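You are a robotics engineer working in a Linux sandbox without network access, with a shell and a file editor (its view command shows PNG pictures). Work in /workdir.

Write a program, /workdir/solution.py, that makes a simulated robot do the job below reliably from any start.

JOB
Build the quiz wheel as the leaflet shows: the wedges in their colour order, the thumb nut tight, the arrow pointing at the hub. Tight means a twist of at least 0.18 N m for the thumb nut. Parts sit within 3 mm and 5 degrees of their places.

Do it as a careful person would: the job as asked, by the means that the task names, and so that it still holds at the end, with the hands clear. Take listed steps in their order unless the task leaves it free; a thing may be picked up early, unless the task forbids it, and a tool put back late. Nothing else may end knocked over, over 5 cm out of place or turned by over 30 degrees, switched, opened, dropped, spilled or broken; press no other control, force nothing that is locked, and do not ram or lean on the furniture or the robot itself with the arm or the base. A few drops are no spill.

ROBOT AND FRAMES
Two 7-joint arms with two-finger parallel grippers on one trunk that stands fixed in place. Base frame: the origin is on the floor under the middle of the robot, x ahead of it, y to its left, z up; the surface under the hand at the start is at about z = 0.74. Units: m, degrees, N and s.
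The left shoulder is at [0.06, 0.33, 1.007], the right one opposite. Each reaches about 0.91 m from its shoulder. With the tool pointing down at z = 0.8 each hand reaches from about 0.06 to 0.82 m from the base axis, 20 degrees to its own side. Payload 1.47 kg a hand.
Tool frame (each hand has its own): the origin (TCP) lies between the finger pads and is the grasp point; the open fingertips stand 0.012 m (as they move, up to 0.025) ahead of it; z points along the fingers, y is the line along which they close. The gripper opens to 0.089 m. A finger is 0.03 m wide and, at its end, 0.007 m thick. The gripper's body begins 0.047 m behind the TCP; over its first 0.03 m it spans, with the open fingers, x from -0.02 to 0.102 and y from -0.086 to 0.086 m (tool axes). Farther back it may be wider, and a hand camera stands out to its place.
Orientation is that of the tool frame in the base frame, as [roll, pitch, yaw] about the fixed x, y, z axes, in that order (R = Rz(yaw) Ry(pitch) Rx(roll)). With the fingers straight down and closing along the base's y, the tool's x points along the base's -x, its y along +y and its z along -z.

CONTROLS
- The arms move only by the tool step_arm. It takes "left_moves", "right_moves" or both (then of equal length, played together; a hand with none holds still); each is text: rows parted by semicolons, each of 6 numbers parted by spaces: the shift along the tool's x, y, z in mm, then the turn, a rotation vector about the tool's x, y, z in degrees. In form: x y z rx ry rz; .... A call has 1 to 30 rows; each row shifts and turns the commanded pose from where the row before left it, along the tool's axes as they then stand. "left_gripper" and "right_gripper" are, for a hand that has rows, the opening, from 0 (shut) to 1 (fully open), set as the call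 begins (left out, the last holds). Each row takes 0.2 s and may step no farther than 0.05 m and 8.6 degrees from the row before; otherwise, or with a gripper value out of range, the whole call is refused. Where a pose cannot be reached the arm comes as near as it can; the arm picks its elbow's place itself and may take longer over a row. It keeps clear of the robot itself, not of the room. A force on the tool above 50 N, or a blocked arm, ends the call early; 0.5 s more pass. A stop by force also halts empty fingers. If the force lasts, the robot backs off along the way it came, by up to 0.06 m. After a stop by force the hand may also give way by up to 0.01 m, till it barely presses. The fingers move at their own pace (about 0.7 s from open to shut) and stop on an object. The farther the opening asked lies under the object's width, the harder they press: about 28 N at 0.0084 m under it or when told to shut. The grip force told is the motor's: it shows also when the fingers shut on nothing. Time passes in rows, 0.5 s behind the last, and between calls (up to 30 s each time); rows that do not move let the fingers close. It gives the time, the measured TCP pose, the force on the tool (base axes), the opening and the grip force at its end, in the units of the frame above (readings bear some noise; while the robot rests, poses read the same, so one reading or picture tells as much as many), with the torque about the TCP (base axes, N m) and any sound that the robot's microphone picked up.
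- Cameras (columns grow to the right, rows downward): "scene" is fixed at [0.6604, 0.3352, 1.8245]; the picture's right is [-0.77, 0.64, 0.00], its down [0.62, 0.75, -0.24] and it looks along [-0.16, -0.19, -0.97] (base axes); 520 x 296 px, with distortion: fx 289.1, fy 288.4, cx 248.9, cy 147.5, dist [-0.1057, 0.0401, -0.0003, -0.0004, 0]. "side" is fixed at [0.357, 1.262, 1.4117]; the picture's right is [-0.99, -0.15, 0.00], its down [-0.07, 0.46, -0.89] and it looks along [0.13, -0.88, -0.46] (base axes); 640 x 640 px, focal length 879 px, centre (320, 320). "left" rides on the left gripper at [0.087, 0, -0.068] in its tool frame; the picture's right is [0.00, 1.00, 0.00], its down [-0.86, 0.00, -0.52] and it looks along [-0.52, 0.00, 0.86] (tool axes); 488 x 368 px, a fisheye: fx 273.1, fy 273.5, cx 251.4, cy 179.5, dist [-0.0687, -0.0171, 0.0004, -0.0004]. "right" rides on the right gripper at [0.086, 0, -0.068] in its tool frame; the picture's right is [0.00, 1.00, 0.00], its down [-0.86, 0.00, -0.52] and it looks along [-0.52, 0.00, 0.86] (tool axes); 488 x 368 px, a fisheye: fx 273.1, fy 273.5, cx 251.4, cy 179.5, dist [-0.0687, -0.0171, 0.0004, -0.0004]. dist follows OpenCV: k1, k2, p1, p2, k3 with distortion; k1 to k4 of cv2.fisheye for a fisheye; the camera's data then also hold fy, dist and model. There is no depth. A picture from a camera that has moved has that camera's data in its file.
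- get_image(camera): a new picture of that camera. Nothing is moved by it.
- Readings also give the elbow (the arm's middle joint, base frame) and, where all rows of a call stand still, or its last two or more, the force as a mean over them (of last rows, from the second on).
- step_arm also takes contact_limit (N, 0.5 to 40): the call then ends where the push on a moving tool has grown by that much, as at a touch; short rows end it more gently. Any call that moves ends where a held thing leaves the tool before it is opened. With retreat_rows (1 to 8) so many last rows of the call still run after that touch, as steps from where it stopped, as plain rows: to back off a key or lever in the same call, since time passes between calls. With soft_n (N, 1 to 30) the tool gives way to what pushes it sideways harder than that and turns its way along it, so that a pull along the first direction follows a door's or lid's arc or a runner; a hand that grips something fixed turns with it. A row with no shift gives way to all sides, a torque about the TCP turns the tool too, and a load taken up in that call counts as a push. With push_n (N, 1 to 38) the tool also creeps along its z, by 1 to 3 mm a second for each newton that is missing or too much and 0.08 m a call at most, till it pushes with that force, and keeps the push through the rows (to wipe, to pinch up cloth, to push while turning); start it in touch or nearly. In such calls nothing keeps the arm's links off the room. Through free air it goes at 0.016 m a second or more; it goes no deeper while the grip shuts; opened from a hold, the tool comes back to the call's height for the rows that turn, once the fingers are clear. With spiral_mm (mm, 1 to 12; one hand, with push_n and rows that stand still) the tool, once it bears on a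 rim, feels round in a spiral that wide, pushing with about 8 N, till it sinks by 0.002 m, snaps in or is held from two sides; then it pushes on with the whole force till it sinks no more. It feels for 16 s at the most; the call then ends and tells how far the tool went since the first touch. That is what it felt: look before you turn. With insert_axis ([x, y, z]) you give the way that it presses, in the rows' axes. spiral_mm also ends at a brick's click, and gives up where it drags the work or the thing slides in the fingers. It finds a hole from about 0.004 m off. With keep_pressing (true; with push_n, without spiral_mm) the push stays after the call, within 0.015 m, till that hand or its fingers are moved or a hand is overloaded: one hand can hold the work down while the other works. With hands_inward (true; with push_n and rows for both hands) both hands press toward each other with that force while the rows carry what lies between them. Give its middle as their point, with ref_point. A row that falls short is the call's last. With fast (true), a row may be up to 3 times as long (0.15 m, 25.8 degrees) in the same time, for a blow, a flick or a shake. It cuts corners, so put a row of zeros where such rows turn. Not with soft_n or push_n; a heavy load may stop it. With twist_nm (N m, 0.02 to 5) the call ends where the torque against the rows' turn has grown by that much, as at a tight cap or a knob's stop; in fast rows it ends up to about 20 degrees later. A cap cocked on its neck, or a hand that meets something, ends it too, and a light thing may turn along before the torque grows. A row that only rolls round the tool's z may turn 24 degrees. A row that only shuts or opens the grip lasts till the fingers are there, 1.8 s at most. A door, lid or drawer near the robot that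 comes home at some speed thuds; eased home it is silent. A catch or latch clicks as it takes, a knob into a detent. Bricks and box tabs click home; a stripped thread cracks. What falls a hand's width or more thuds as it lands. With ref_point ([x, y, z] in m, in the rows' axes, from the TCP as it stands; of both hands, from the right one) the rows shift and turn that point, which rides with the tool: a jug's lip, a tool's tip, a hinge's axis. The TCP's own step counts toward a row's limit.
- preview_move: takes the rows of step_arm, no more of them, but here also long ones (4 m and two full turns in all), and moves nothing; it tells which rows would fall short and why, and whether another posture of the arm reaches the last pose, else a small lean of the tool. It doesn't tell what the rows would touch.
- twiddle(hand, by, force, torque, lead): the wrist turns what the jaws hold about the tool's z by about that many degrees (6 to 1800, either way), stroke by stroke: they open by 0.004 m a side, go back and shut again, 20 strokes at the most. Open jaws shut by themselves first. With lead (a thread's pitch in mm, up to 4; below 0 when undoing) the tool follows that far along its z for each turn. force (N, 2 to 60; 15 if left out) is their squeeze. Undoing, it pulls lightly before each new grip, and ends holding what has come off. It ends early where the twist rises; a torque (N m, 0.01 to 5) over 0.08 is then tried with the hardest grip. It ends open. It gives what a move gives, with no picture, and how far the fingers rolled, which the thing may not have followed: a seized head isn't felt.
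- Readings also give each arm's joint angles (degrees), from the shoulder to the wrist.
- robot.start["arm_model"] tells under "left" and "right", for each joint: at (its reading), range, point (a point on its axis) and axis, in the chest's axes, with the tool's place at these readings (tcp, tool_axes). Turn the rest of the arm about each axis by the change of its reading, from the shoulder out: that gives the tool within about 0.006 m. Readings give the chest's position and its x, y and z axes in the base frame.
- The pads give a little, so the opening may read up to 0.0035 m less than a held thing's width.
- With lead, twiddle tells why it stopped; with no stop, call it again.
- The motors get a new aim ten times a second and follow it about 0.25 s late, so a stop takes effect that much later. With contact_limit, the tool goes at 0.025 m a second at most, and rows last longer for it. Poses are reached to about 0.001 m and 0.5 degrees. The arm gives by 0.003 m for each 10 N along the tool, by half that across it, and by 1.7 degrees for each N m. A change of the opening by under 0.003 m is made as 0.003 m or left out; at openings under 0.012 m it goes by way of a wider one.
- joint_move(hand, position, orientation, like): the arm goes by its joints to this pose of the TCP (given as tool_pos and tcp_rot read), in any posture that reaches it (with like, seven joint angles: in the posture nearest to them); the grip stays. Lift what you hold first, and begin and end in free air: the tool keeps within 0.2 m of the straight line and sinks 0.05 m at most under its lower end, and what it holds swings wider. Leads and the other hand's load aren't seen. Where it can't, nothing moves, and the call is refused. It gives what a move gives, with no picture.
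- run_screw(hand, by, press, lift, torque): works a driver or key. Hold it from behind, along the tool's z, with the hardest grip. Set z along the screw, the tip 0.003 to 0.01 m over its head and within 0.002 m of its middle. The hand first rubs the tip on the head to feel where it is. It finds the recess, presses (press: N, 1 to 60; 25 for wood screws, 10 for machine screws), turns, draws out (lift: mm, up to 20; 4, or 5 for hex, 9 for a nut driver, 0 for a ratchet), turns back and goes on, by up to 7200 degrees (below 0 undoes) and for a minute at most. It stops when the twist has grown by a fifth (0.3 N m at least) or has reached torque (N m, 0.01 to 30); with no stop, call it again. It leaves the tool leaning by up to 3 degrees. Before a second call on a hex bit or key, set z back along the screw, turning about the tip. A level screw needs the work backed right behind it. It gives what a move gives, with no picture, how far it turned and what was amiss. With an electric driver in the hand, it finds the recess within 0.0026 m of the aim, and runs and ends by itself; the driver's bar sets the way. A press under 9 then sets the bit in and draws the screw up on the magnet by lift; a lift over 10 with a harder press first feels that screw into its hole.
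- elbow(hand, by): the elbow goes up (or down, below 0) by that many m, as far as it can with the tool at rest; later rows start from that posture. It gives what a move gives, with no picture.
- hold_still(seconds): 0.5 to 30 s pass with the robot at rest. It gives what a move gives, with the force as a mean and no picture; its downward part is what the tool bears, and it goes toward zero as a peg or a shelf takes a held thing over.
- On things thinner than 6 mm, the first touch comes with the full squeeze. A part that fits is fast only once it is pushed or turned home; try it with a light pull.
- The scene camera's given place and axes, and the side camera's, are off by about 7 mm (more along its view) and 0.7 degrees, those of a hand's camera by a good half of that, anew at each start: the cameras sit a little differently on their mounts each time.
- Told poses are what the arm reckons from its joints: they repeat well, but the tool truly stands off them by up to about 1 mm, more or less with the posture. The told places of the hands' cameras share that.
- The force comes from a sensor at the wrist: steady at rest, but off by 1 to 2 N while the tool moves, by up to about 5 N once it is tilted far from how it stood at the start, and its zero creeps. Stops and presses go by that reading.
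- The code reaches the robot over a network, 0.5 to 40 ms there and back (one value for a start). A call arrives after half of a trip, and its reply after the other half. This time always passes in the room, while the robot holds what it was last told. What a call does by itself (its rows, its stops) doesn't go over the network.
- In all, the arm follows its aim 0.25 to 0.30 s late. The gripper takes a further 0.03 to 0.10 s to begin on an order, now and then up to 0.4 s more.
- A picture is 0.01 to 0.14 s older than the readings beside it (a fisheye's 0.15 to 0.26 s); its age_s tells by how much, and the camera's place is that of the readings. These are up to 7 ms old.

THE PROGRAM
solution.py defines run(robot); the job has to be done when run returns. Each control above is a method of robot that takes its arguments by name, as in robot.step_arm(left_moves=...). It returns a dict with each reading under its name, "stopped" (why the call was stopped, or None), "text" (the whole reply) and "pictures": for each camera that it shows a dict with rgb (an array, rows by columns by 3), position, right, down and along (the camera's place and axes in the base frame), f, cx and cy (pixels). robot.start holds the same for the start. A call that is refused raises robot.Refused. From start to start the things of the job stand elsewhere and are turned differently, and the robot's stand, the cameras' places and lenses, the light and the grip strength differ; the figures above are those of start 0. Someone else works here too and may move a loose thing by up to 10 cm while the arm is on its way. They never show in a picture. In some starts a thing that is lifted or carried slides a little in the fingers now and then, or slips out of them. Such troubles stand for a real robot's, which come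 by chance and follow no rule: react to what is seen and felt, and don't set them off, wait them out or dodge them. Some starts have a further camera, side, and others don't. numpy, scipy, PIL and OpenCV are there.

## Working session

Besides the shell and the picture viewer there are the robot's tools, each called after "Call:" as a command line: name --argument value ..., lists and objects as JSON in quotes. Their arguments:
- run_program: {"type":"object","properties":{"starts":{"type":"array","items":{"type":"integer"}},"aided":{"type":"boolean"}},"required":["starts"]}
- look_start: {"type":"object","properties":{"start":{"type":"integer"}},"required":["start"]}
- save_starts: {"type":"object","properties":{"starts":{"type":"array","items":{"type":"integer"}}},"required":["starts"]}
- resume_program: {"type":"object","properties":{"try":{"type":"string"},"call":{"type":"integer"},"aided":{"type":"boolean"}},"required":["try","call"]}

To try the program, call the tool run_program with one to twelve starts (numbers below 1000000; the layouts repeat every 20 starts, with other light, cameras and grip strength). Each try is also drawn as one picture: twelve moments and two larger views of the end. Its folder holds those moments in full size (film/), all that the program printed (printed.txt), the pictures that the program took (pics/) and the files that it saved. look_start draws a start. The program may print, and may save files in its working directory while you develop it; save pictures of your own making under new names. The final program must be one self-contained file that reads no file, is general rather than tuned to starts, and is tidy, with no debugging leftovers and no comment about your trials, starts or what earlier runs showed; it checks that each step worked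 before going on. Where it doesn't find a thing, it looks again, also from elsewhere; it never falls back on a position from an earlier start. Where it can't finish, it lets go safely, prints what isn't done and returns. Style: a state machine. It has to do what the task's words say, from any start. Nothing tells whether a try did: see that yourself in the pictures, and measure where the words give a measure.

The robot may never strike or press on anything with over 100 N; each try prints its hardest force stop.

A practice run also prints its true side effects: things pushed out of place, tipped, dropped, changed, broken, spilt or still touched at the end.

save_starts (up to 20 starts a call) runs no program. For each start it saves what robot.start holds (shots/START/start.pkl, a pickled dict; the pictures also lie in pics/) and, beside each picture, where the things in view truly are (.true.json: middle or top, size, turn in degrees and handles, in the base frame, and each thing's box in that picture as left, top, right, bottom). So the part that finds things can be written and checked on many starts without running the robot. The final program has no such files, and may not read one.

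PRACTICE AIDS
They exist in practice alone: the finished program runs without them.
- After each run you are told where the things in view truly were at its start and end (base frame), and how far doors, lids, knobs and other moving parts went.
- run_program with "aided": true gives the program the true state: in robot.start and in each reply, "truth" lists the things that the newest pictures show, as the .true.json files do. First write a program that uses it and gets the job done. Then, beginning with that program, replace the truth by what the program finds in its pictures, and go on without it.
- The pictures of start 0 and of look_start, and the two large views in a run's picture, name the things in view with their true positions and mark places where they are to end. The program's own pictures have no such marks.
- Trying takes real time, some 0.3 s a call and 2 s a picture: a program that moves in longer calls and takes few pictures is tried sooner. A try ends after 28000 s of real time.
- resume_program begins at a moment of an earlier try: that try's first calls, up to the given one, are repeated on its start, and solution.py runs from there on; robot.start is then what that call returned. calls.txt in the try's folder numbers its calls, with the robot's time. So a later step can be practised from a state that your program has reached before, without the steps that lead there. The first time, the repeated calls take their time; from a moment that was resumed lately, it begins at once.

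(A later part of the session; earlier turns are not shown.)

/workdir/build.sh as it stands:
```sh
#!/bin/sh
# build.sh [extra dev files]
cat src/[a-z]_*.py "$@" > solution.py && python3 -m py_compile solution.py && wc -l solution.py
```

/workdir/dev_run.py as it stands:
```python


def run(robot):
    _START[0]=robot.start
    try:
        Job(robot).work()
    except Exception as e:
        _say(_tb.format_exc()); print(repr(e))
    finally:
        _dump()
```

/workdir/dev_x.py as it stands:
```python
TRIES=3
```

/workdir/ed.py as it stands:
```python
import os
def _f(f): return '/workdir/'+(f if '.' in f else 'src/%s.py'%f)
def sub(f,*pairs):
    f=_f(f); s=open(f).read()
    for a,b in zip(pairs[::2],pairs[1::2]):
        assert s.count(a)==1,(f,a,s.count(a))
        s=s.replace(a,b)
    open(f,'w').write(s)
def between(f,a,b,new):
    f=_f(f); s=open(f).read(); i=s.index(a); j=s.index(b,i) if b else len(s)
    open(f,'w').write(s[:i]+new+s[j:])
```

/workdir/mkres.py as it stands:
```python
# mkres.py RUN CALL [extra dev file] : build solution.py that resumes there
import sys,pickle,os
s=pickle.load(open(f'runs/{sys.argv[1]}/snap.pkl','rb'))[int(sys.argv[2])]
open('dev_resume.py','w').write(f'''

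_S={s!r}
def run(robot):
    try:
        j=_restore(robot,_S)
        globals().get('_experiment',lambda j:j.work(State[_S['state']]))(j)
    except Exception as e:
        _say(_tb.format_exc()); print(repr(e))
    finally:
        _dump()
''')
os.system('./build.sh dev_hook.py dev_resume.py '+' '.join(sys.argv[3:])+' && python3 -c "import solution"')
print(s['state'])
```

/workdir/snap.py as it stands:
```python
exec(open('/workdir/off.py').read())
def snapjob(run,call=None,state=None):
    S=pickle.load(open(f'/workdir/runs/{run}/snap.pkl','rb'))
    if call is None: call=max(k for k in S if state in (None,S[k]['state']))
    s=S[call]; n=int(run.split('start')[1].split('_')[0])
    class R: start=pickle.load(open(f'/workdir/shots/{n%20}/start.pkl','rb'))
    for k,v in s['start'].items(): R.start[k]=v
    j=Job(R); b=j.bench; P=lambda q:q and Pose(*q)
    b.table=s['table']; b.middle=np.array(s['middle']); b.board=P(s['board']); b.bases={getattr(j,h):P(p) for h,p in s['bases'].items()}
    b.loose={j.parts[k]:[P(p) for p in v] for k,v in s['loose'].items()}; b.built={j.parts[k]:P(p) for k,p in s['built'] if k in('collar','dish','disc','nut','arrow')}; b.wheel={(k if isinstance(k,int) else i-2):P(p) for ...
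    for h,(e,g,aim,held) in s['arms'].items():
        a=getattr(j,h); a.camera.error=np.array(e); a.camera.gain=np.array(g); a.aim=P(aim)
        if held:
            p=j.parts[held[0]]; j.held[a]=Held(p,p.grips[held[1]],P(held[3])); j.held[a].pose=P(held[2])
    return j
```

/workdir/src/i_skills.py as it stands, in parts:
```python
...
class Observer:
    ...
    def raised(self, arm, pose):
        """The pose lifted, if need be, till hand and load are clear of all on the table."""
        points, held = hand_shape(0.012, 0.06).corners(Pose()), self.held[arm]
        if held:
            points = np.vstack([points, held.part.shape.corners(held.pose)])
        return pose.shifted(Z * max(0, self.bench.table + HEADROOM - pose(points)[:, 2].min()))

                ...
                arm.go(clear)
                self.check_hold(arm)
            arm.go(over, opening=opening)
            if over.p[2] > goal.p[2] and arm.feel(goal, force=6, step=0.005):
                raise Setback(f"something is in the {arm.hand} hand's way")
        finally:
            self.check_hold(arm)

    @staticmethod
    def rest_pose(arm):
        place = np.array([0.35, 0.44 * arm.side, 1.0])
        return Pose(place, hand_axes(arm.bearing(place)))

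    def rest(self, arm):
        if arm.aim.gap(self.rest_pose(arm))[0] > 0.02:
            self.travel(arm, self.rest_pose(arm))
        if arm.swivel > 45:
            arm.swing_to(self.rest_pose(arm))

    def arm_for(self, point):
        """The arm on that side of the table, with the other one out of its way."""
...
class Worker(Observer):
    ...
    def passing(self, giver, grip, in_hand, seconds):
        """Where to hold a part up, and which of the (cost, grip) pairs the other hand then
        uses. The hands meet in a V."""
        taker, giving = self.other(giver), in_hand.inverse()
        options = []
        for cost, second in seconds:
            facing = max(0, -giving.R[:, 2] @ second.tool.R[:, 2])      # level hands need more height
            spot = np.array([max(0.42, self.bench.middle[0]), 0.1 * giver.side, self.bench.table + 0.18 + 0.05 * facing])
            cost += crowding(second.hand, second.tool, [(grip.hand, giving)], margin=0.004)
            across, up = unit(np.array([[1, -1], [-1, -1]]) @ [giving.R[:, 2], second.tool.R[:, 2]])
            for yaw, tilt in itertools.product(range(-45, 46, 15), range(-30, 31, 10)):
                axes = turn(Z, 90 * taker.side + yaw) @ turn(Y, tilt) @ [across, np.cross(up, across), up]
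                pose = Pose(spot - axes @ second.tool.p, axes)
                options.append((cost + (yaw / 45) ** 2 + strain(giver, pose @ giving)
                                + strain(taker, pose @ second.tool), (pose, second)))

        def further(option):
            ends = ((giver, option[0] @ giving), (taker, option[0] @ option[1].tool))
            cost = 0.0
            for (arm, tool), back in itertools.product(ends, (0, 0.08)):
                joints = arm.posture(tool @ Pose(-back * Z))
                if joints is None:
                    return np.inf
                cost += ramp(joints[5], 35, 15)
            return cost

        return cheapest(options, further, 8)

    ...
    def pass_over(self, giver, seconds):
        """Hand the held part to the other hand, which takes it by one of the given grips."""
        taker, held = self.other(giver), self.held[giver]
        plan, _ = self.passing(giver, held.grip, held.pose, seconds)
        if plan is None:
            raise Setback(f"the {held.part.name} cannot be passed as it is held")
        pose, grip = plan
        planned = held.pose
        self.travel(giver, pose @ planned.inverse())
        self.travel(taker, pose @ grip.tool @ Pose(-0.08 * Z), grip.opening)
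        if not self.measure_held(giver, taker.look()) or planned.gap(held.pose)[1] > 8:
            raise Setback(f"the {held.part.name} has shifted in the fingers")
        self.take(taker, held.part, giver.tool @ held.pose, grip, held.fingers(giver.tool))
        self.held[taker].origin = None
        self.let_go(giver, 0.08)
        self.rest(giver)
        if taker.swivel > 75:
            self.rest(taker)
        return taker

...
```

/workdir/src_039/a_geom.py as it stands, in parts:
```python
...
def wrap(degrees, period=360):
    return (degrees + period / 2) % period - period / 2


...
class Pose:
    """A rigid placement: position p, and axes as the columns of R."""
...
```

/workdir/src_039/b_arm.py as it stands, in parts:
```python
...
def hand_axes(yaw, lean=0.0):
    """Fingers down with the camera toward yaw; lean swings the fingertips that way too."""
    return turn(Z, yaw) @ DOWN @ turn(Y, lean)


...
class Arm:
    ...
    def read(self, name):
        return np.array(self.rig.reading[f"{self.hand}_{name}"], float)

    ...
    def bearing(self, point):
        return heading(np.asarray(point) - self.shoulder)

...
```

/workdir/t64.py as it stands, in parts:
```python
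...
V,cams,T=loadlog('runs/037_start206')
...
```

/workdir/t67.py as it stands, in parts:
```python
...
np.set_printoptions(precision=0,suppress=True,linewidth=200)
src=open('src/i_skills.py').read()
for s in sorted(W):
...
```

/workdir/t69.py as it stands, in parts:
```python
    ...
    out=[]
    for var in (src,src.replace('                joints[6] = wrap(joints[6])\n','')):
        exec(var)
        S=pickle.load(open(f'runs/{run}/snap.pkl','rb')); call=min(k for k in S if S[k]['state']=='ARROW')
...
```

```bash
cd /workdir && python3 - <<'E'
exec(open('ed.py').read())
sub('b_arm','                joints[6] = wrap(joints[6])\n','')
sub('i_skills','''    @staticmethod
    def rest_pose(arm):
        place = np.array([0.35, 0.44 * arm.side, 1.0])
        return Pose(place, hand_axes(arm.bearing(place)))
''','''    def rest_pose(self, arm):
        """Out of the other hand's way. A load waits low, and far from the table's edges."""
        place = self.bench.middle + 0.36 * arm.side * Y if self.held[arm] else [0.35, 0.44 * arm.side, 1.0]
        return self.raised(arm, Pose(place, hand_axes(arm.bearing(place))))
''','''        if arm.swivel > 45:
''','''        if arm.swivel > 45 and not self.held[arm]:
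''','''        if taker.swivel > 75:
            self.rest(taker)
''','','''        uses. The hands meet in a V."""''','''        uses. The hands meet in a V, well inside the table's edge."""''')
E
grep -n "rest_pose\|swivel" src/*.py; python3 t64.py; python3 mkres.py 035_start193 555 dev_x.py
```

```text
src/b_arm.py:65:    def swivel(self):
src/i_skills.py:52:    def rest_pose(self, arm):
src/i_skills.py:58:        if arm.aim.gap(self.rest_pose(arm))[0] > 0.02:
src/i_skills.py:59:            self.travel(arm, self.rest_pose(arm))
src/i_skills.py:60:        if arm.swivel > 45 and not self.held[arm]:
src/i_skills.py:61:            arm.swing_to(self.rest_pose(arm))
src/j_job.py:40:            arm.swing_to(self.rest_pose(arm))
64 4.8s [(np.float64(0.99), 204, array([443.3, 267.6, 774.1]), -7, 158), (np.float64(0.91), 204, array([458.1,  36.8, 783.3]), 130, 10)]
66 3.9s [(np.float64(0.91), 210, array([443.1, 267.6, 773.8]), -7, 157), (np.float64(0.83), 105, array([456.7,  21.8, 767.4]), 130, 4)]
70 4.6s [(np.float64(0.95), 210, array([442.3, 267.1, 772. ]), -6, 159), (np.float64(0.91), 154, array([457.2,  36.1, 781.4]), 130, 10)]
72 4.1s [(np.float64(0.92), 210, array([443. , 266.3, 773.6]), -6, 157), (np.float64(0.82), 101, array([456.8,  20.8, 766.7]), 129, 4)]
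[0.44 0.27 0.77] 0.7463239165237405
grip passing 0.25 lean 24.693305090714944 roll -87.53724041254665 0.088 [8.5 0.  8. ] pitch 10.0 31.407909393310547
pass cost 16.215064353007875 [np.float64(0.05), np.float64(0.05), np.float64(0.08), np.float64(0.09)]
left [0.51 0.15 0.97] z [ 0.   -1.   -0.09] x [ 0.   -0.09  1.  ] lean 85.0 [  -2.   17.   -7.  125.   82.   93. -143.]
right [0.5  0.1  0.97] z [-0.    1.   -0.09] x [0.98 0.02 0.17] lean 84.99999999999999 [ 22.  22.   4. 118. 106.  69. -62.]
2112 solution.py
ARROW
```

Call:
resume_program --try "035_start193" --call 555 --aided true

```text
start 193: the program ran to its end; ended at 1219 s after 68 calls; force stops 0; side effects: none; picture: runs/041_start193/film.png
truly, at the start (base frame, m): quiz wheel base middle [0.415, 0.048, 0.782], turned -90.0 degrees; bearing collar middle [0.304, -0.109, 0.758], turned -116.0 degrees; wheel dish middle [0.459, -0.245, 0.767], turned 88.0 degrees; blue wedge middle [0.517, 0.316, 0.761], turned -84.0 degrees; yellow wedge middle [0.5, 0.2, 0.761], turned 163.0 degrees; red wedge middle [0.293, 0.242, 0.761], turned -101.0 degrees; green wedge middle [0.298, 0.342, 0.761], turned -87.0 degrees; blue wedge middle [0.396, 0.337, 0.761], turned -102.0 degrees; yellow wedge middle [0.391, 0.237, 0.761], turned -95.0 degrees; red wedge middle [0.458, 0.496, 0.759], turned -92.0 degrees; green wedge middle [0.296, 0.471, 0.761], turned 13.0 degrees; hub disc middle [0.303, -0.199, 0.756], turned 88.0 degrees; arrow pointer middle [0.429, -0.091, 0.753], turned 175.0 degrees; thumb nut middle [0.316, -0.26, 0.76], turned 141.0 degrees; wedge board middle [0.396, 0.337, 0.744], turned -93.0 degrees; quiz wheel leaflet middle [0.765, 0.108, 0.873], turned -93.0 degrees
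truly, at the end (base frame, m): quiz wheel base middle [0.414, 0.049, 0.782], turned -90.0 degrees; bearing collar middle [0.399, 0.049, 0.768], turned -156.0 degrees; wheel dish middle [0.399, 0.049, 0.789], turned 124.0 degrees; blue wedge middle [0.342, 0.053, 0.792], turned 86.0 degrees; yellow wedge middle [0.361, 0.093, 0.792], turned 42.0 degrees; red wedge middle [0.402, 0.106, 0.792], turned -3.0 degrees; green wedge middle [0.356, 0.012, 0.792], turned 131.0 degrees; blue wedge middle [0.456, 0.046, 0.792], turned -93.0 degrees; yellow wedge middle [0.438, 0.007, 0.792], turned -138.0 degrees; red wedge middle [0.395, -0.008, 0.792], turned 176.0 degrees; green wedge middle [0.442, 0.087, 0.792], turned -48.0 degrees; hub disc middle [0.4, 0.049, 0.81], turned 48.0 degrees; arrow pointer middle [0.503, 0.049, 0.781], turned -90.0 degrees; thumb nut middle [0.399, 0.049, 0.822], turned 160.0 degrees; wedge board middle [0.396, 0.337, 0.744], turned -93.0 degrees; wheel parts board middle [0.419, -0.244, 0.758], turned -92.0 degrees
Setback while trying to stand the arrow in its socket: the arrow has shifted in the fingers.
The wheel is built.
```

```bash
cd /workdir; cut -c1-200 runs/041_start193/trace.txt | head -70
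```

```text
STATE ARROW call 555 t 1055.9
   look #0 right
   look #1 right
  look_closely call 566 cpu 3.4 ('arrow', '[ 400.8 -118.   763.1] yaw -23.2 tilt 96.4')
  plan_grip call 566 cpu 35.6 ('passing', 'cost 2.0 lean 13 roll 36 open 26')
   look #2 right
   fit take arrow sup 0.67 n132 moved [-0.1 -0.2 -0.7] [ 0.1 -0.4 -0.2]
   call 572 step_arm right {'contact_limit': 4} ->  [ 409.  -106.3  781.3] F [1.2, 0.3, -0.3] T [-0.06, 0.18, -0.01] w 0.0256 t 1113.0
  take call 573 cpu 0.1 ('arrow', 0.012, array([ 0.2,  0. , -0.3]))
   look #3 left
   fit measure_held arrow sup 0.89 n97 moved [ 2.7 -0.9 -1.7] [-20.1  -7.5  -0.3]
  measure_held call 578 cpu 0.6 (array([-2.9,  2.8, -5.7]), array([ -1. , -21.4,  -1.8]), 0.012)
SETBACK ARROW the arrow has shifted in the fingers
   look #4 left
   fit follow_base group2 sup 0.91 n270 moved [-0.1  1.4  0.1] [-0.   0.  -0.2]
  follow_wheel call 584 cpu 0.4 {0: '-2.9/-0.6', 1: '-3.2/-0.4', 2: '-2.7/-0.3', 3: '-4.5/1.8', 4: '-4.8/1.6', 5: '-4.8/1.3', 6: '-2.5/-1.3', 7: '-2.4/-1.4'}
STATE ARROW call 584 t 1141.7
   look #5 left
   fit measure_held arrow sup 0.96 n113 moved [-0.2 -1.5  2.7] [-2.2  1.3 -0.2]
  measure_held call 589 cpu 0.0 (array([-0.8,  1.2, -8.2]), array([ -0.8, -23.2,  -0.1]), 0.012)
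   look #6 left
   fit take arrow sup 0.92 n113 moved [-0.6  0.1  0.3] [-0.   0.4 -0.5]
   call 593 step_arm left {'contact_limit': 4} ->  [421.4 -99.  939.6] F [0.0, 0.0, 0.1] T [0.02, 0.01, -0.01] w 0.042 t 1166.5
  take call 594 cpu 0.1 ('arrow', 0.0279, array([-0.2,  0. ,  0.4]))
  let_go arrow [  22.5 -200.2  113.8] yaw 11.1 tilt 39.4 F [ 1.3  0.8 -0.4] call 594
   look #7 left
   fit measure_held arrow sup 0.85 n122 moved [0.7 0.1 1.1] [-0.2  0.4 -0. ]
  measure_held call 601 cpu 0.2 (array([-0.2,  0.1, -0.7]), array([-0.2, -0.4,  0.1]), 0.0279)
   fit follow_base group2 sup 0.71 n214 moved [-0.5  0.1 -0. ] [ 0.   0.  -0.1]
   call 605 step_arm left {'contact_limit': 5} -> row 5 (left): touch [523.4  47.3 841.7] F [-0.4, 0.0, 0.7] T [-0.01, -0.03, 0.0] w 0.0279 t 1191.9
   call 606 step_arm left {'push_n': 8} ->  [524.3  46.8 841.9] F [-2.4, 1.1, 8.8] T [0.07, 0.13, 0.01] w 0.0279 t 1193.1
   call 607 step_arm left {'push_n': 10, 'spiral_mm': 5} -> row 4 (left): it sank and bears again, or is held from two sides [523.   47.7 824.7] F [-0.4, 0.3, 0.7] T [-0.05, -0.01, 0.0] w 0.0275 t 119
      text: the left tool went since the first touch: [-0.0016, 0.001, -0.0171]
   call 608 step_arm left {'contact_limit': 5} -> row 3 (left): touch [523.   47.7 824.7] F [-0.4, 0.5, 0.4] T [-0.08, -0.01, 0.01] w 0.0275 t 1199.0
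   call 609 step_arm left {'push_n': 15} ->  [524.9  47.3 824.1] F [-4.0, 2.7, 14.7] T [0.05, 0.14, 0.02] w 0.0275 t 1200.6
  let_go arrow [124.3  -1.  -18. ] yaw -179.8 tilt 0.4 F [-4.   2.7 14.7] call 609
   SHORT call 611 left 1 from [528.1  47.3 843.8] yaw -0.0 tilt 170.8 goal [528.1  47.3 843.8] yaw -0.0 tilt 170.8 at [525.6  47.7 835.6] yaw -0.1 tilt 170.8 joints [53.1, 31.6, -28.1, 98.8, 21.0, 62.
STATE CHECK call 612 t 1204.3
   look #8 left
   fit follow_base group2 sup 0.93 n221 moved [0.8 0.2 0. ] [-0.   0.   0.1]
  follow_wheel call 616 cpu 0.4 {0: '-2.9/-0.6', 1: '-3.3/-0.6', 2: '-2.6/-1.0', 3: '-4.4/1.4', 4: '-4.9/1.6', 5: '-4.8/1.3', 6: '-2.5/-1.3', 7: '-2.3/-1.5'}
   look #9 left
   look #10 left
   fit check arrow sup 0.73 n193 moved [-1.2  0.5  0.4] [ 0.5 -1.   0.2]
```

```bash
cd /workdir; cp -r src src_041; ./build.sh dev_hook.py dev_run.py; cat sm.py
```

```text
2110 solution.py
# sm.py RUNPREFIX : short summary of traces
import sys,glob,re
for run in sorted(glob.glob('runs/%s*'%sys.argv[1]),key=lambda r:int(r.split('start')[1])):
    try: L=open(run+'/trace.txt').read().replace('array','').replace('np.float64','').split('\n')
    except: continue
    out=[]; st=''; ov=0; lc=0
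    for l in L:
        if l.startswith('STATE'): st=l.split()[1][:3]
        elif l.startswith('SETBACK'): out.append('!%s:%s'%(st,' '.join(l.split()[2:])[:46]))
        elif 'spiral_mm' in l: out.append('spiral@'+st)
        elif l.startswith('  feel_top'): out.append('%s%s'%(st,l.split()[-1]))
        elif 'fit check' in l: out.append('chk '+' '.join(l.split()[3:]).replace('moved ',''))
        elif "'contact_limit': 3.5" in l: out.append('pull:'+('Y' if 'touch' in l else 'N'))
        elif 'twist_nm' in l: out.append('T'+re.search(r'T \[.*?, .*?, (.*?)\]',l).group(1))
        elif 'fingers rolled' in l: out.append('r'+re.search(r'rolled: (-?\d+)',l).group(1))
        elif l.startswith('  overlook'): ov+=1
        elif l.startswith('  look_closely') and 'None' in l: lc+=1
        elif 'Traceback' in l: out.append('CRASH')
        elif l.startswith('  measure_held'):
            m=re.findall(r'\[(.*?)\]',l); v=[float(x) for x in m[0].split(',')]; a=[float(x) for x in m[-1].split(',')]
            if max(map(abs,v))>3 or max(map(abs,a))>5: out.append('slid@%s%s%s'%(st,v,a))
        elif 'fit measure_held' in l and float(l.split()[4])<0.55 and int(l.split()[5][1:])>45: out.append('lo@%s%s'%(l.split()[2],l.split()[4]))
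    print(run[5:],'ov%d lc%d'%(ov,lc),' '.join(out)[:900])
```

Call:
run_program --starts '[300,301,302,305,306,308,310,312,315,316,317,319]' --aided true

```text
start 300: the program ran to its end; ended at 1186 s after 606 calls; force stops 0; side effects: none; picture: runs/042_start300/film.png
truly, at the start (base frame, m): quiz wheel base middle [0.564, 0.042, 0.782], turned -88.0 degrees; bearing collar middle [0.557, -0.099, 0.758], turned -115.0 degrees; wheel dish middle [0.62, -0.242, 0.767], turned 89.0 degrees; blue wedge middle [0.657, 0.338, 0.761], turned -92.0 degrees; yellow wedge middle [0.685, 0.195, 0.761], turned 22.0 degrees; red wedge middle [0.462, 0.238, 0.761], turned -98.0 degrees; green wedge middle [0.462, 0.338, 0.761], turned -84.0 degrees; blue wedge middle [0.56, 0.338, 0.761], turned -99.0 degrees; yellow wedge middle [0.559, 0.238, 0.761], turned -93.0 degrees; red wedge middle [0.607, 0.499, 0.76], turned -64.0 degrees; green wedge middle [0.453, 0.481, 0.761], turned 46.0 degrees; hub disc middle [0.621, -0.087, 0.756], turned -79.0 degrees; arrow pointer middle [0.431, -0.375, 0.755], turned -56.0 degrees; thumb nut middle [0.483, -0.322, 0.76], turned -40.0 degrees; wedge board middle [0.56, 0.338, 0.744], turned -90.0 degrees; wheel parts board middle [0.58, -0.241, 0.758], turned -91.0 degrees
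truly, at the end (base frame, m): quiz wheel base middle [0.564, 0.042, 0.782], turned -88.0 degrees; bearing collar middle [0.548, 0.042, 0.768], turned -74.0 degrees; wheel dish middle [0.548, 0.042, 0.789], turned 107.0 degrees; blue wedge middle [0.491, 0.046, 0.792], turned 87.0 degrees; yellow wedge middle [0.586, -0.001, 0.792], turned -138.0 degrees; red wedge middle [0.545, -0.015, 0.792], turned 176.0 degrees; green wedge middle [0.505, 0.004, 0.792], turned 131.0 degrees; blue wedge middle [0.605, 0.039, 0.792], turned -93.0 degrees; yellow wedge middle [0.511, 0.086, 0.792], turned 42.0 degrees; red wedge middle [0.552, 0.1, 0.792], turned -3.0 degrees; green wedge middle [0.591, 0.081, 0.792], turned -48.0 degrees; hub disc middle [0.549, 0.042, 0.81], turned 41.0 degrees; arrow pointer middle [0.653, 0.045, 0.782], turned -88.0 degrees; thumb nut middle [0.549, 0.042, 0.822], turned -64.0 degrees; wedge board middle [0.56, 0.338, 0.744], turned -90.0 degrees; wheel parts board middle [0.58, -0.241, 0.758], turned -91.0 degrees
The wheel is built.

start 301: the program ran to its end; ended at 1217 s after 636 calls; force stops 0; side effects: none; picture: runs/042_start301/film.png
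truly, at the start (base frame, m): quiz wheel base middle [0.458, 0.106, 0.782], turned -90.0 degrees; bearing collar middle [0.454, -0.03, 0.754], turned 118.0 degrees; wheel dish middle [0.488, -0.186, 0.767], turned 95.0 degrees; blue wedge middle [0.6, 0.402, 0.761], turned 28.0 degrees; yellow wedge middle [0.584, 0.269, 0.761], turned -17.0 degrees; red wedge middle [0.313, 0.294, 0.761], turned -10.0 degrees; green wedge middle [0.361, 0.388, 0.761], turned -84.0 degrees; blue wedge middle [0.459, 0.388, 0.761], turned -99.0 degrees; yellow wedge middle [0.427, 0.281, 0.761], turned 164.0 degrees; red wedge middle [0.505, 0.575, 0.757], turned 142.0 degrees; green wedge middle [0.313, 0.564, 0.753], turned -62.0 degrees; hub disc middle [0.347, -0.048, 0.756], turned 154.0 degrees; arrow pointer middle [0.312, -0.348, 0.753], turned -42.0 degrees; thumb nut middle [0.34, -0.196, 0.76], turned -110.0 degrees; wedge board middle [0.46, 0.388, 0.744], turned -90.0 degrees; wheel parts board middle [0.448, -0.189, 0.758], turned -85.0 degrees
truly, at the end (base frame, m): quiz wheel base middle [0.458, 0.106, 0.782], turned -90.0 degrees; bearing collar middle [0.443, 0.106, 0.768], turned -116.0 degrees; wheel dish middle [0.443, 0.106, 0.789], turned 136.0 degrees; blue wedge middle [0.499, 0.107, 0.792], turned -89.0 degrees; yellow wedge middle [0.403, 0.147, 0.792], turned 46.0 degrees; red wedge middle [0.442, 0.049, 0.792], turned 179.0 degrees; green wedge middle [0.483, 0.147, 0.792], turned -44.0 degrees; blue wedge middle [0.385, 0.107, 0.792], turned 90.0 degrees; yellow wedge middle [0.482, 0.065, 0.792], turned -136.0 degrees; red wedge middle [0.443, 0.164, 0.792], turned 1.0 degrees; green wedge middle [0.401, 0.066, 0.792], turned 135.0 degrees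; hub disc middle [0.444, 0.107, 0.81], turned 151.0 degrees; arrow pointer middle [0.547, 0.106, 0.782], turned -90.0 degrees; thumb nut middle [0.443, 0.106, 0.822], turned -141.0 degrees; wedge board middle [0.46, 0.388, 0.744], turned -90.0 degrees; wheel parts board middle [0.448, -0.189, 0.758], turned -85.0 degrees
Setback while trying to lay the wedges in their colour order: the blue wedge is not where it was.
The wheel is built.

start 302: the program ran to its end; ended at 1205 s after 631 calls; force stops 0; side effects: none; picture: runs/042_start302/film.png
truly, at the start (base frame, m): quiz wheel base middle [0.529, -0.085, 0.782], turned -94.0 degrees; bearing collar middle [0.538, -0.241, 0.758], turned 85.0 degrees; wheel dish middle [0.543, -0.38, 0.767], turned 94.0 degrees; blue wedge middle [0.606, 0.178, 0.761], turned -93.0 degrees; yellow wedge middle [0.604, 0.078, 0.761], turned -92.0 degrees; red wedge middle [0.368, 0.085, 0.761], turned 91.0 degrees; green wedge middle [0.41, 0.182, 0.761], turned -85.0 degrees; blue wedge middle [0.508, 0.18, 0.761], turned -100.0 degrees; yellow wedge middle [0.506, 0.08, 0.761], turned -94.0 degrees; red wedge middle [0.511, 0.316, 0.761], turned 169.0 degrees; green wedge middle [0.4, 0.359, 0.753], turned -63.0 degrees; hub disc middle [0.383, -0.352, 0.756], turned 94.0 degrees; arrow pointer middle [0.406, -0.231, 0.749], turned 94.0 degrees; thumb nut middle [0.388, -0.422, 0.76], turned 94.0 degrees; wedge board middle [0.508, 0.18, 0.744], turned -91.0 degrees; wheel parts board middle [0.504, -0.383, 0.758], turned -86.0 degrees
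truly, at the end (base frame, m): quiz wheel base middle [0.528, -0.085, 0.782], turned -94.0 degrees; bearing collar middle [0.513, -0.084, 0.768], turned 112.0 degrees; wheel dish middle [0.513, -0.084, 0.789], turned 130.0 degrees; blue wedge middle [0.569, -0.09, 0.792], turned -96.0 degrees; yellow wedge middle [0.476, -0.039, 0.792], turned 39.0 degrees; red wedge middle [0.518, -0.026, 0.792], turned -5.0 degrees; green wedge middle [0.557, -0.047, 0.792], turned -50.0 degrees; blue wedge middle [0.455, -0.077, 0.792], turned 84.0 degrees; yellow wedge middle [0.547, -0.129, 0.792], turned -141.0 degrees; red wedge middle [0.505, -0.14, 0.792], turned 173.0 degrees; green wedge middle [0.467, -0.119, 0.792], turned 129.0 degrees; hub disc middle [0.514, -0.084, 0.81], turned -169.0 degrees; arrow pointer middle [0.617, -0.091, 0.781], turned -94.0 degrees; thumb nut middle [0.513, -0.084, 0.822], turned 134.0 degrees; wheel parts board middle [0.503, -0.383, 0.758], turned -86.0 degrees; wedge board middle [0.508, 0.18, 0.744], turned -91.0 degrees
Setback while trying to stand the arrow in its socket: the arrow had to be moved before it can be gripped well.
The wheel is built.

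start 305: the program ran to its end; ended at 1209 s after 621 calls; force stops 0; side effects: none; picture: runs/042_start305/film.png
truly, at the start (base frame, m): quiz wheel base middle [0.477, -0.014, 0.782], turned -96.0 degrees; bearing collar middle [0.304, -0.186, 0.754], turned 162.0 degrees; wheel dish middle [0.503, -0.284, 0.767], turned 92.0 degrees; blue wedge middle [0.591, 0.28, 0.761], turned 60.0 degrees; yellow wedge middle [0.543, 0.183, 0.761], turned -92.0 degrees; red wedge middle [0.331, 0.151, 0.761], turned 22.0 degrees; green wedge middle [0.349, 0.286, 0.761], turned -86.0 degrees; blue wedge middle [0.472, 0.285, 0.761], turned 64.0 degrees; yellow wedge middle [0.445, 0.185, 0.761], turned -94.0 degrees; red wedge middle [0.468, 0.422, 0.761], turned 53.0 degrees; green wedge middle [0.322, 0.446, 0.76], turned -60.0 degrees; hub disc middle [0.344, -0.248, 0.756], turned 92.0 degrees; arrow pointer middle [0.282, -0.382, 0.746], turned -124.0 degrees; thumb nut middle [0.317, -0.323, 0.76], turned 90.0 degrees; wedge board middle [0.448, 0.284, 0.744], turned -91.0 degrees; wheel parts board middle [0.463, -0.285, 0.758], turned -88.0 degrees
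truly, at the end (base frame, m): quiz wheel base middle [0.4, 0.01, 0.782], turned -94.0 degrees; bearing collar middle [0.385, 0.012, 0.768], turned 178.0 degrees; wheel dish middle [0.385, 0.012, 0.789], turned 130.0 degrees; blue wedge middle [0.327, 0.018, 0.792], turned 84.0 degrees; yellow wedge middle [0.42, -0.033, 0.792], turned -141.0 degrees; red wedge middle [0.378, -0.045, 0.792], turned 174.0 degrees; green wedge middle [0.34, -0.024, 0.792], turned 129.0 degrees; blue wedge middle [0.441, 0.005, 0.792], turned -96.0 degrees; yellow wedge middle [0.348, 0.057, 0.792], turned 39.0 degrees; red wedge middle [0.39, 0.068, 0.792], turned -6.0 degrees; green wedge middle [0.429, 0.048, 0.792], turned -50.0 degrees; hub disc middle [0.385, 0.011, 0.81], turned -153.0 degrees; arrow pointer middle [0.488, 0.003, 0.781], turned -94.0 degrees; thumb nut middle [0.385, 0.011, 0.822], turned 109.0 degrees; wedge board middle [0.448, 0.284, 0.744], turned -91.0 degrees; wheel parts board middle [0.463, -0.285, 0.758], turned -88.0 degrees
Setback while trying to find the base and the parts: the views of the base do not agree.
The wheel is built.

start 306: the program ran to its end; ended at 1243 s after 636 calls; force stops 0; side effects: none; picture: runs/042_start306/film.png
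truly, at the start (base frame, m): quiz wheel base middle [0.503, -0.003, 0.782], turned -93.0 degrees; bearing collar middle [0.4, -0.132, 0.753], turned 66.0 degrees; wheel dish middle [0.55, -0.292, 0.767], turned 90.0 degrees; blue wedge middle [0.6, 0.278, 0.761], turned -96.0 degrees; yellow wedge middle [0.593, 0.179, 0.761], turned -95.0 degrees; red wedge middle [0.357, 0.2, 0.761], turned 176.0 degrees; green wedge middle [0.405, 0.293, 0.761], turned -89.0 degrees; blue wedge middle [0.502, 0.286, 0.761], turned -104.0 degrees; yellow wedge middle [0.495, 0.186, 0.761], turned -97.0 degrees; red wedge middle [0.516, 0.424, 0.761], turned -133.0 degrees; green wedge middle [0.395, 0.433, 0.761], turned -150.0 degrees; hub disc middle [0.392, -0.252, 0.756], turned 90.0 degrees; arrow pointer middle [0.36, -0.453, 0.754], turned 69.0 degrees; thumb nut middle [0.392, -0.322, 0.76], turned 90.0 degrees; wheel parts board middle [0.51, -0.292, 0.758], turned -90.0 degrees; wedge board middle [0.503, 0.285, 0.744], turned -94.0 degrees
truly, at the end (base frame, m): quiz wheel base middle [0.503, -0.003, 0.782], turned -93.0 degrees; bearing collar middle [0.488, -0.002, 0.768], turned 19.0 degrees; wheel dish middle [0.488, -0.002, 0.789], turned 126.0 degrees; blue wedge middle [0.43, 0.005, 0.792], turned 83.0 degrees; yellow wedge middle [0.522, -0.048, 0.792], turned -142.0 degrees; red wedge middle [0.493, 0.055, 0.792], turned -5.0 degrees; green wedge middle [0.532, 0.034, 0.792], turned -50.0 degrees; blue wedge middle [0.544, -0.009, 0.792], turned -96.0 degrees; yellow wedge middle [0.451, 0.043, 0.792], turned 39.0 degrees; red wedge middle [0.48, -0.059, 0.792], turned 173.0 degrees; green wedge middle [0.441, -0.037, 0.792], turned 128.0 degrees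; hub disc middle [0.488, -0.002, 0.81], turned 130.0 degrees; arrow pointer middle [0.592, -0.008, 0.781], turned -93.0 degrees; thumb nut middle [0.488, -0.002, 0.822], turned 110.0 degrees; wheel parts board middle [0.51, -0.292, 0.758], turned -90.0 degrees; wedge board middle [0.503, 0.285, 0.744], turned -94.0 degrees
Setback while trying to lay the wedges in their colour order: the red wedge slipped out of the fingers.
Setback while trying to put the hub disc on: the disc slipped out of the fingers.
The wheel is built.

start 308: the program ran to its end; ended at 1184 s after 609 calls; force stops 0; side effects: none; picture: runs/042_start308/film.png
truly, at the start (base frame, m): quiz wheel base middle [0.587, 0.067, 0.782], turned -87.0 degrees; bearing collar middle [0.569, -0.096, 0.758], turned 134.0 degrees; wheel dish middle [0.65, -0.242, 0.767], turned 90.0 degrees; blue wedge middle [0.707, 0.338, 0.761], turned -92.0 degrees; yellow wedge middle [0.707, 0.238, 0.761], turned -91.0 degrees; red wedge middle [0.456, 0.221, 0.76], turned 168.0 degrees; green wedge middle [0.512, 0.338, 0.761], turned -84.0 degrees; blue wedge middle [0.61, 0.338, 0.761], turned -99.0 degrees; yellow wedge middle [0.609, 0.238, 0.761], turned -93.0 degrees; red wedge middle [0.648, 0.463, 0.761], turned -138.0 degrees; green wedge middle [0.487, 0.531, 0.753], turned 164.0 degrees; hub disc middle [0.492, -0.202, 0.756], turned 90.0 degrees; arrow pointer middle [0.491, -0.081, 0.753], turned -58.0 degrees; thumb nut middle [0.492, -0.272, 0.76], turned 90.0 degrees; wedge board middle [0.61, 0.338, 0.744], turned -90.0 degrees; wheel parts board middle [0.61, -0.242, 0.758], turned -90.0 degrees
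truly, at the end (base frame, m): quiz wheel base middle [0.587, 0.067, 0.782], turned -87.0 degrees; bearing collar middle [0.572, 0.066, 0.768], turned -165.0 degrees; wheel dish middle [0.572, 0.066, 0.789], turned 113.0 degrees; blue wedge middle [0.628, 0.065, 0.792], turned -89.0 degrees; yellow wedge middle [0.61, 0.024, 0.792], turned -136.0 degrees; red wedge middle [0.571, 0.123, 0.792], turned 1.0 degrees; green wedge middle [0.612, 0.107, 0.792], turned -42.0 degrees; blue wedge middle [0.513, 0.066, 0.792], turned 90.0 degrees; yellow wedge middle [0.53, 0.107, 0.792], turned 45.0 degrees; red wedge middle [0.57, 0.008, 0.792], turned 179.0 degrees; green wedge middle [0.53, 0.025, 0.792], turned 134.0 degrees; hub disc middle [0.572, 0.066, 0.81], turned 133.0 degrees; arrow pointer middle [0.676, 0.07, 0.782], turned -87.0 degrees; thumb nut middle [0.572, 0.066, 0.822], turned 84.0 degrees; wedge board middle [0.61, 0.338, 0.744], turned -90.0 degrees; wheel parts board middle [0.61, -0.242, 0.758], turned -90.0 degrees
Setback while trying to put the hub disc on: the disc slipped out of the fingers.
The wheel is built.

start 310: the program ran to its end; ended at 1244 s after 636 calls; force stops 0; side effects: none; picture: runs/042_start310/film.png
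truly, at the start (base frame, m): quiz wheel base middle [0.435, 0.031, 0.782], turned -90.0 degrees; bearing collar middle [0.321, -0.109, 0.758], turned -87.0 degrees; wheel dish middle [0.45, -0.251, 0.767], turned 88.0 degrees; blue wedge middle [0.511, 0.331, 0.761], turned -91.0 degrees; yellow wedge middle [0.532, 0.207, 0.761], turned 144.0 degrees; red wedge middle [0.316, 0.229, 0.761], turned -97.0 degrees; green wedge middle [0.315, 0.329, 0.761], turned -84.0 degrees; blue wedge middle [0.413, 0.33, 0.761], turned -99.0 degrees; yellow wedge middle [0.414, 0.23, 0.761], turned -92.0 degrees; red wedge middle [0.438, 0.554, 0.753], turned -96.0 degrees; green wedge middle [0.278, 0.481, 0.761], turned 133.0 degrees; hub disc middle [0.43, -0.096, 0.756], turned 5.0 degrees; arrow pointer middle [0.246, -0.307, 0.753], turned 9.0 degrees; thumb nut middle [0.311, -0.221, 0.76], turned 102.0 degrees; wedge board middle [0.414, 0.33, 0.744], turned -89.0 degrees; wheel parts board middle [0.41, -0.25, 0.758], turned -92.0 degrees
truly, at the end (base frame, m): quiz wheel base middle [0.435, 0.032, 0.782], turned -90.0 degrees; bearing collar middle [0.42, 0.032, 0.768], turned -45.0 degrees; wheel dish middle [0.42, 0.032, 0.789], turned 129.0 degrees; blue wedge middle [0.363, 0.034, 0.792], turned 87.0 degrees; yellow wedge middle [0.38, 0.074, 0.792], turned 43.0 degrees; red wedge middle [0.416, -0.025, 0.792], turned 177.0 degrees; green wedge middle [0.462, 0.071, 0.792], turned -46.0 degrees; blue wedge middle [0.477, 0.029, 0.792], turned -91.0 degrees; yellow wedge middle [0.458, -0.011, 0.792], turned -138.0 degrees; red wedge middle [0.422, 0.089, 0.792], turned -2.0 degrees; green wedge middle [0.377, -0.007, 0.792], turned 132.0 degrees; hub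 disc middle [0.42, 0.032, 0.81], turned 147.0 degrees; arrow pointer middle [0.524, 0.032, 0.781], turned -90.0 degrees; thumb nut middle [0.42, 0.032, 0.822], turned 148.0 degrees; wedge board middle [0.414, 0.33, 0.744], turned -89.0 degrees; wheel parts board middle [0.41, -0.25, 0.758], turned -92.0 degrees
Setback while trying to stand the arrow in its socket: the fingers missed the arrow.
The wheel is built.

start 312: the program ran to its end; ended at 1204 s after 604 calls; force stops 0; side effects: none; picture: runs/042_start312/film.png
truly, at the start (base frame, m): quiz wheel base middle [0.376, -0.06, 0.782], turned -85.0 degrees; bearing collar middle [0.271, -0.217, 0.758], turned -139.0 degrees; wheel dish middle [0.453, -0.345, 0.767], turned 87.0 degrees; blue wedge middle [0.507, 0.238, 0.761], turned -92.0 degrees; yellow wedge middle [0.511, 0.12, 0.761], turned -23.0 degrees; red wedge middle [0.31, 0.118, 0.761], turned -9.0 degrees; green wedge middle [0.311, 0.238, 0.761], turned -84.0 degrees; blue wedge middle [0.409, 0.238, 0.761], turned -99.0 degrees; yellow wedge middle [0.409, 0.138, 0.761], turned -93.0 degrees; red wedge middle [0.434, 0.439, 0.753], turned 177.0 degrees; green wedge middle [0.287, 0.366, 0.761], turned -109.0 degrees; hub disc middle [0.298, -0.297, 0.756], turned 87.0 degrees; arrow pointer middle [0.253, -0.458, 0.753], turned -88.0 degrees; thumb nut middle [0.316, -0.396, 0.76], turned 167.0 degrees; wedge board middle [0.41, 0.238, 0.744], turned -90.0 degrees; quiz wheel leaflet middle [0.735, -0.05, 0.873], turned -92.0 degrees
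truly, at the end (base frame, m): quiz wheel base middle [0.375, -0.06, 0.782], turned -85.0 degrees; bearing collar middle [0.36, -0.061, 0.768], turned -92.0 degrees; wheel dish middle [0.36, -0.061, 0.789], turned 138.0 degrees; blue wedge middle [0.303, -0.062, 0.792], turned 91.0 degrees; yellow wedge middle [0.4, -0.101, 0.792], turned -133.0 degrees; red wedge middle [0.36, -0.118, 0.792], turned -178.0 degrees; green wedge middle [0.32, -0.102, 0.792], turned 136.0 degrees; blue wedge middle [0.416, -0.06, 0.792], turned -87.0 degrees; yellow wedge middle [0.318, -0.022, 0.792], turned 47.0 degrees; red wedge middle [0.359, -0.004, 0.792], turned 3.0 degrees; green wedge middle [0.4, -0.019, 0.792], turned -42.0 degrees; hub disc middle [0.361, -0.061, 0.81], turned 50.0 degrees; arrow pointer middle [0.464, -0.053, 0.781], turned -85.0 degrees; thumb nut middle [0.36, -0.061, 0.822], turned -101.0 degrees; wheel parts board middle [0.413, -0.343, 0.758], turned -93.0 degrees; wedge board middle [0.41, 0.238, 0.744], turned -90.0 degrees
Setback while trying to stand the arrow in its socket: the arrow has shifted in the fingers.
Setback while trying to stand the arrow in its socket: the arrow has shifted in the fingers.
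The wheel is built.

start 315: the program ran to its end; ended at 1127 s after 582 calls; force stops 0; side effects: none; picture: runs/042_start315/film.png
truly, at the start (base frame, m): quiz wheel base middle [0.562, 0.0, 0.782], turned -92.0 degrees; bearing collar middle [0.403, -0.175, 0.754], turned 156.0 degrees; wheel dish middle [0.6, -0.292, 0.767], turned 90.0 degrees; blue wedge middle [0.657, 0.288, 0.761], turned -92.0 degrees; yellow wedge middle [0.679, 0.158, 0.761], turned -139.0 degrees; red wedge middle [0.462, 0.188, 0.761], turned -98.0 degrees; green wedge middle [0.462, 0.288, 0.761], turned -84.0 degrees; blue wedge middle [0.56, 0.288, 0.761], turned -99.0 degrees; yellow wedge middle [0.559, 0.188, 0.761], turned -93.0 degrees; red wedge middle [0.579, 0.427, 0.761], turned 0.0 degrees; green wedge middle [0.465, 0.403, 0.761], turned -20.0 degrees; hub disc middle [0.442, -0.252, 0.756], turned 90.0 degrees; arrow pointer middle [0.526, -0.146, 0.752], turned -149.0 degrees; thumb nut middle [0.442, -0.322, 0.76], turned 90.0 degrees; wedge board middle [0.56, 0.288, 0.744], turned -90.0 degrees; wheel parts board middle [0.56, -0.292, 0.758], turned -90.0 degrees
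truly, at the end (base frame, m): quiz wheel base middle [0.562, 0.0, 0.782], turned -93.0 degrees; bearing collar middle [0.547, 0.001, 0.768], turned 174.0 degrees; wheel dish middle [0.546, 0.001, 0.789], turned 128.0 degrees; blue wedge middle [0.489, 0.006, 0.792], turned 86.0 degrees; yellow wedge middle [0.583, -0.042, 0.792], turned -139.0 degrees; red wedge middle [0.542, -0.056, 0.792], turned 176.0 degrees; green wedge middle [0.589, 0.04, 0.792], turned -49.0 degrees; blue wedge middle [0.603, -0.002, 0.792], turned -95.0 degrees; yellow wedge middle [0.509, 0.045, 0.792], turned 41.0 degrees; red wedge middle [0.55, 0.058, 0.792], turned -4.0 degrees; green wedge middle [0.503, -0.036, 0.792], turned 131.0 degrees; hub disc middle [0.547, 0.001, 0.81], turned 127.0 degrees; arrow pointer middle [0.651, -0.003, 0.781], turned -93.0 degrees; thumb nut middle [0.547, 0.001, 0.822], turned 95.0 degrees; wheel parts board middle [0.56, -0.292, 0.758], turned -90.0 degrees; wedge board middle [0.56, 0.288, 0.744], turned -90.0 degrees
The wheel is built.

start 316: the program ran to its end; ended at 1306 s after 664 calls; force stops 0; side effects: none; picture: runs/042_start316/film.png
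truly, at the start (base frame, m): quiz wheel base middle [0.379, 0.08, 0.782], turned -94.0 degrees; bearing collar middle [0.423, -0.058, 0.758], turned 83.0 degrees; wheel dish middle [0.45, -0.192, 0.767], turned 90.0 degrees; blue wedge middle [0.507, 0.388, 0.761], turned -92.0 degrees; yellow wedge middle [0.526, 0.275, 0.761], turned 43.0 degrees; red wedge middle [0.312, 0.288, 0.761], turned -98.0 degrees; green wedge middle [0.312, 0.388, 0.761], turned -84.0 degrees; blue wedge middle [0.41, 0.388, 0.761], turned -99.0 degrees; yellow wedge middle [0.409, 0.288, 0.761], turned -93.0 degrees; red wedge middle [0.416, 0.591, 0.753], turned 18.0 degrees; green wedge middle [0.268, 0.563, 0.758], turned 2.0 degrees; hub disc middle [0.253, -0.142, 0.754], turned 77.0 degrees; arrow pointer middle [0.308, -0.335, 0.753], turned 158.0 degrees; thumb nut middle [0.292, -0.222, 0.76], turned 90.0 degrees; wedge board middle [0.41, 0.388, 0.744], turned -90.0 degrees; quiz wheel leaflet middle [0.731, 0.105, 0.873], turned -90.0 degrees
truly, at the end (base frame, m): quiz wheel base middle [0.379, 0.08, 0.782], turned -94.0 degrees; bearing collar middle [0.364, 0.081, 0.768], turned 120.0 degrees; wheel dish middle [0.364, 0.081, 0.789], turned 127.0 degrees; blue wedge middle [0.306, 0.089, 0.792], turned 82.0 degrees; yellow wedge middle [0.398, 0.035, 0.792], turned -143.0 degrees; red wedge middle [0.371, 0.139, 0.792], turned -6.0 degrees; green wedge middle [0.317, 0.047, 0.792], turned 127.0 degrees; blue wedge middle [0.42, 0.074, 0.792], turned -97.0 degrees; yellow wedge middle [0.328, 0.127, 0.792], turned 38.0 degrees; red wedge middle [0.355, 0.026, 0.792], turned 172.0 degrees; green wedge middle [0.409, 0.117, 0.792], turned -51.0 degrees; hub disc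 middle [0.364, 0.082, 0.81], turned 115.0 degrees; arrow pointer middle [0.468, 0.074, 0.781], turned -94.0 degrees; thumb nut middle [0.364, 0.081, 0.822], turned 63.0 degrees; wedge board middle [0.41, 0.388, 0.744], turned -90.0 degrees; wheel parts board middle [0.408, -0.192, 0.758], turned -91.0 degrees
Setback while trying to lay the wedges in their colour order: the red wedge does not go into the dish.
Setback while trying to stand the arrow in its socket: something is in the fingers' way at the arrow.
Setback while trying to stand the arrow in its socket: something is in the right hand's way.
Setback while trying to stand the arrow in its socket: the fingers missed the arrow.
Setback while trying to stand the arrow in its socket: something is in the fingers' way at the arrow.
The wheel is built.

start 317: the program ran to its end; ended at 1116 s after 586 calls; force stops 0; side effects: none; picture: runs/042_start317/film.png
truly, at the start (base frame, m): quiz wheel base middle [0.545, 0.048, 0.782], turned 99.0 degrees; bearing collar middle [0.528, -0.099, 0.758], turned -24.0 degrees; wheel dish middle [0.607, -0.231, 0.767], turned 93.0 degrees; blue wedge middle [0.672, 0.354, 0.761], turned 129.0 degrees; yellow wedge middle [0.657, 0.238, 0.761], turned -90.0 degrees; red wedge middle [0.461, 0.238, 0.761], turned -98.0 degrees; green wedge middle [0.461, 0.338, 0.761], turned -84.0 degrees; blue wedge middle [0.559, 0.338, 0.761], turned -99.0 degrees; yellow wedge middle [0.569, 0.218, 0.761], turned -94.0 degrees; red wedge middle [0.571, 0.48, 0.761], turned 176.0 degrees; green wedge middle [0.45, 0.445, 0.761], turned 18.0 degrees; hub disc middle [0.448, -0.2, 0.756], turned 93.0 degrees; arrow pointer middle [0.415, -0.319, 0.754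], turned -32.0 degrees; thumb nut middle [0.474, -0.265, 0.76], turned -97.0 degrees; wedge board middle [0.56, 0.338, 0.744], turned -90.0 degrees; wheel parts board middle [0.568, -0.233, 0.758], turned -87.0 degrees
truly, at the end (base frame, m): quiz wheel base middle [0.545, 0.048, 0.782], turned 99.0 degrees; bearing collar middle [0.56, 0.051, 0.768], turned 47.0 degrees; wheel dish middle [0.56, 0.051, 0.789], turned 125.0 degrees; blue wedge middle [0.504, 0.041, 0.792], turned 99.0 degrees; yellow wedge middle [0.516, 0.086, 0.792], turned 53.0 degrees; red wedge middle [0.554, 0.108, 0.792], turned 8.0 degrees; green wedge middle [0.596, 0.096, 0.792], turned -37.0 degrees; blue wedge middle [0.618, 0.059, 0.792], turned -82.0 degrees; yellow wedge middle [0.606, 0.017, 0.792], turned -126.0 degrees; red wedge middle [0.569, -0.007, 0.792], turned -171.0 degrees; green wedge middle [0.527, 0.004, 0.792], turned 144.0 degrees; hub disc middle [0.561, 0.051, 0.81], turned 122.0 degrees; arrow pointer middle [0.457, 0.034, 0.781], turned 99.0 degrees; thumb nut middle [0.56, 0.051, 0.822], turned -97.0 degrees; wedge board middle [0.56, 0.338, 0.744], turned -90.0 degrees; wheel parts board middle [0.567, -0.234, 0.758], turned -87.0 degrees
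The wheel is built.

start 319: the program ran to its end; ended at 1179 s after 603 calls; force stops 0; side effects: none; picture: runs/042_start319/film.png
truly, at the start (base frame, m): quiz wheel base middle [0.415, -0.052, 0.782], turned -90.0 degrees; bearing collar middle [0.26, -0.235, 0.758], turned -119.0 degrees; wheel dish middle [0.44, -0.317, 0.767], turned 95.0 degrees; blue wedge middle [0.527, 0.247, 0.761], turned 33.0 degrees; yellow wedge middle [0.534, 0.105, 0.761], turned 32.0 degrees; red wedge middle [0.272, 0.126, 0.761], turned 19.0 degrees; green wedge middle [0.311, 0.238, 0.761], turned -84.0 degrees; blue wedge middle [0.409, 0.238, 0.761], turned -99.0 degrees; yellow wedge middle [0.409, 0.138, 0.761], turned -93.0 degrees; red wedge middle [0.444, 0.374, 0.761], turned -109.0 degrees; green wedge middle [0.316, 0.392, 0.761], turned 80.0 degrees; hub disc middle [0.279, -0.291, 0.756], turned 95.0 degrees; arrow pointer middle [0.265, -0.474, 0.751], turned 137.0 degrees; thumb nut middle [0.285, -0.36, 0.76], turned 95.0 degrees; wedge board middle [0.41, 0.238, 0.744], turned -90.0 degrees; wheel parts board middle [0.4, -0.32, 0.758], turned -85.0 degrees
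truly, at the end (base frame, m): quiz wheel base middle [0.416, -0.052, 0.782], turned -90.0 degrees; bearing collar middle [0.401, -0.052, 0.768], turned -119.0 degrees; wheel dish middle [0.4, -0.052, 0.789], turned 135.0 degrees; blue wedge middle [0.343, -0.05, 0.792], turned 88.0 degrees; yellow wedge middle [0.439, -0.093, 0.792], turned -137.0 degrees; red wedge middle [0.401, 0.006, 0.792], turned -2.0 degrees; green wedge middle [0.358, -0.091, 0.792], turned 133.0 degrees; blue wedge middle [0.457, -0.052, 0.792], turned -92.0 degrees; yellow wedge middle [0.36, -0.01, 0.792], turned 43.0 degrees; red wedge middle [0.398, -0.108, 0.792], turned 178.0 degrees; green wedge middle [0.441, -0.011, 0.792], turned -47.0 degrees; hub disc middle [0.4, -0.052, 0.81], turned 55.0 degrees; arrow pointer middle [0.505, -0.052, 0.781], turned -90.0 degrees; thumb nut middle [0.401, -0.052, 0.822], turned 123.0 degrees; wheel parts board middle [0.4, -0.32, 0.758], turned -85.0 degrees; wedge board middle [0.41, 0.238, 0.744], turned -90.0 degrees
The wheel is built.
```

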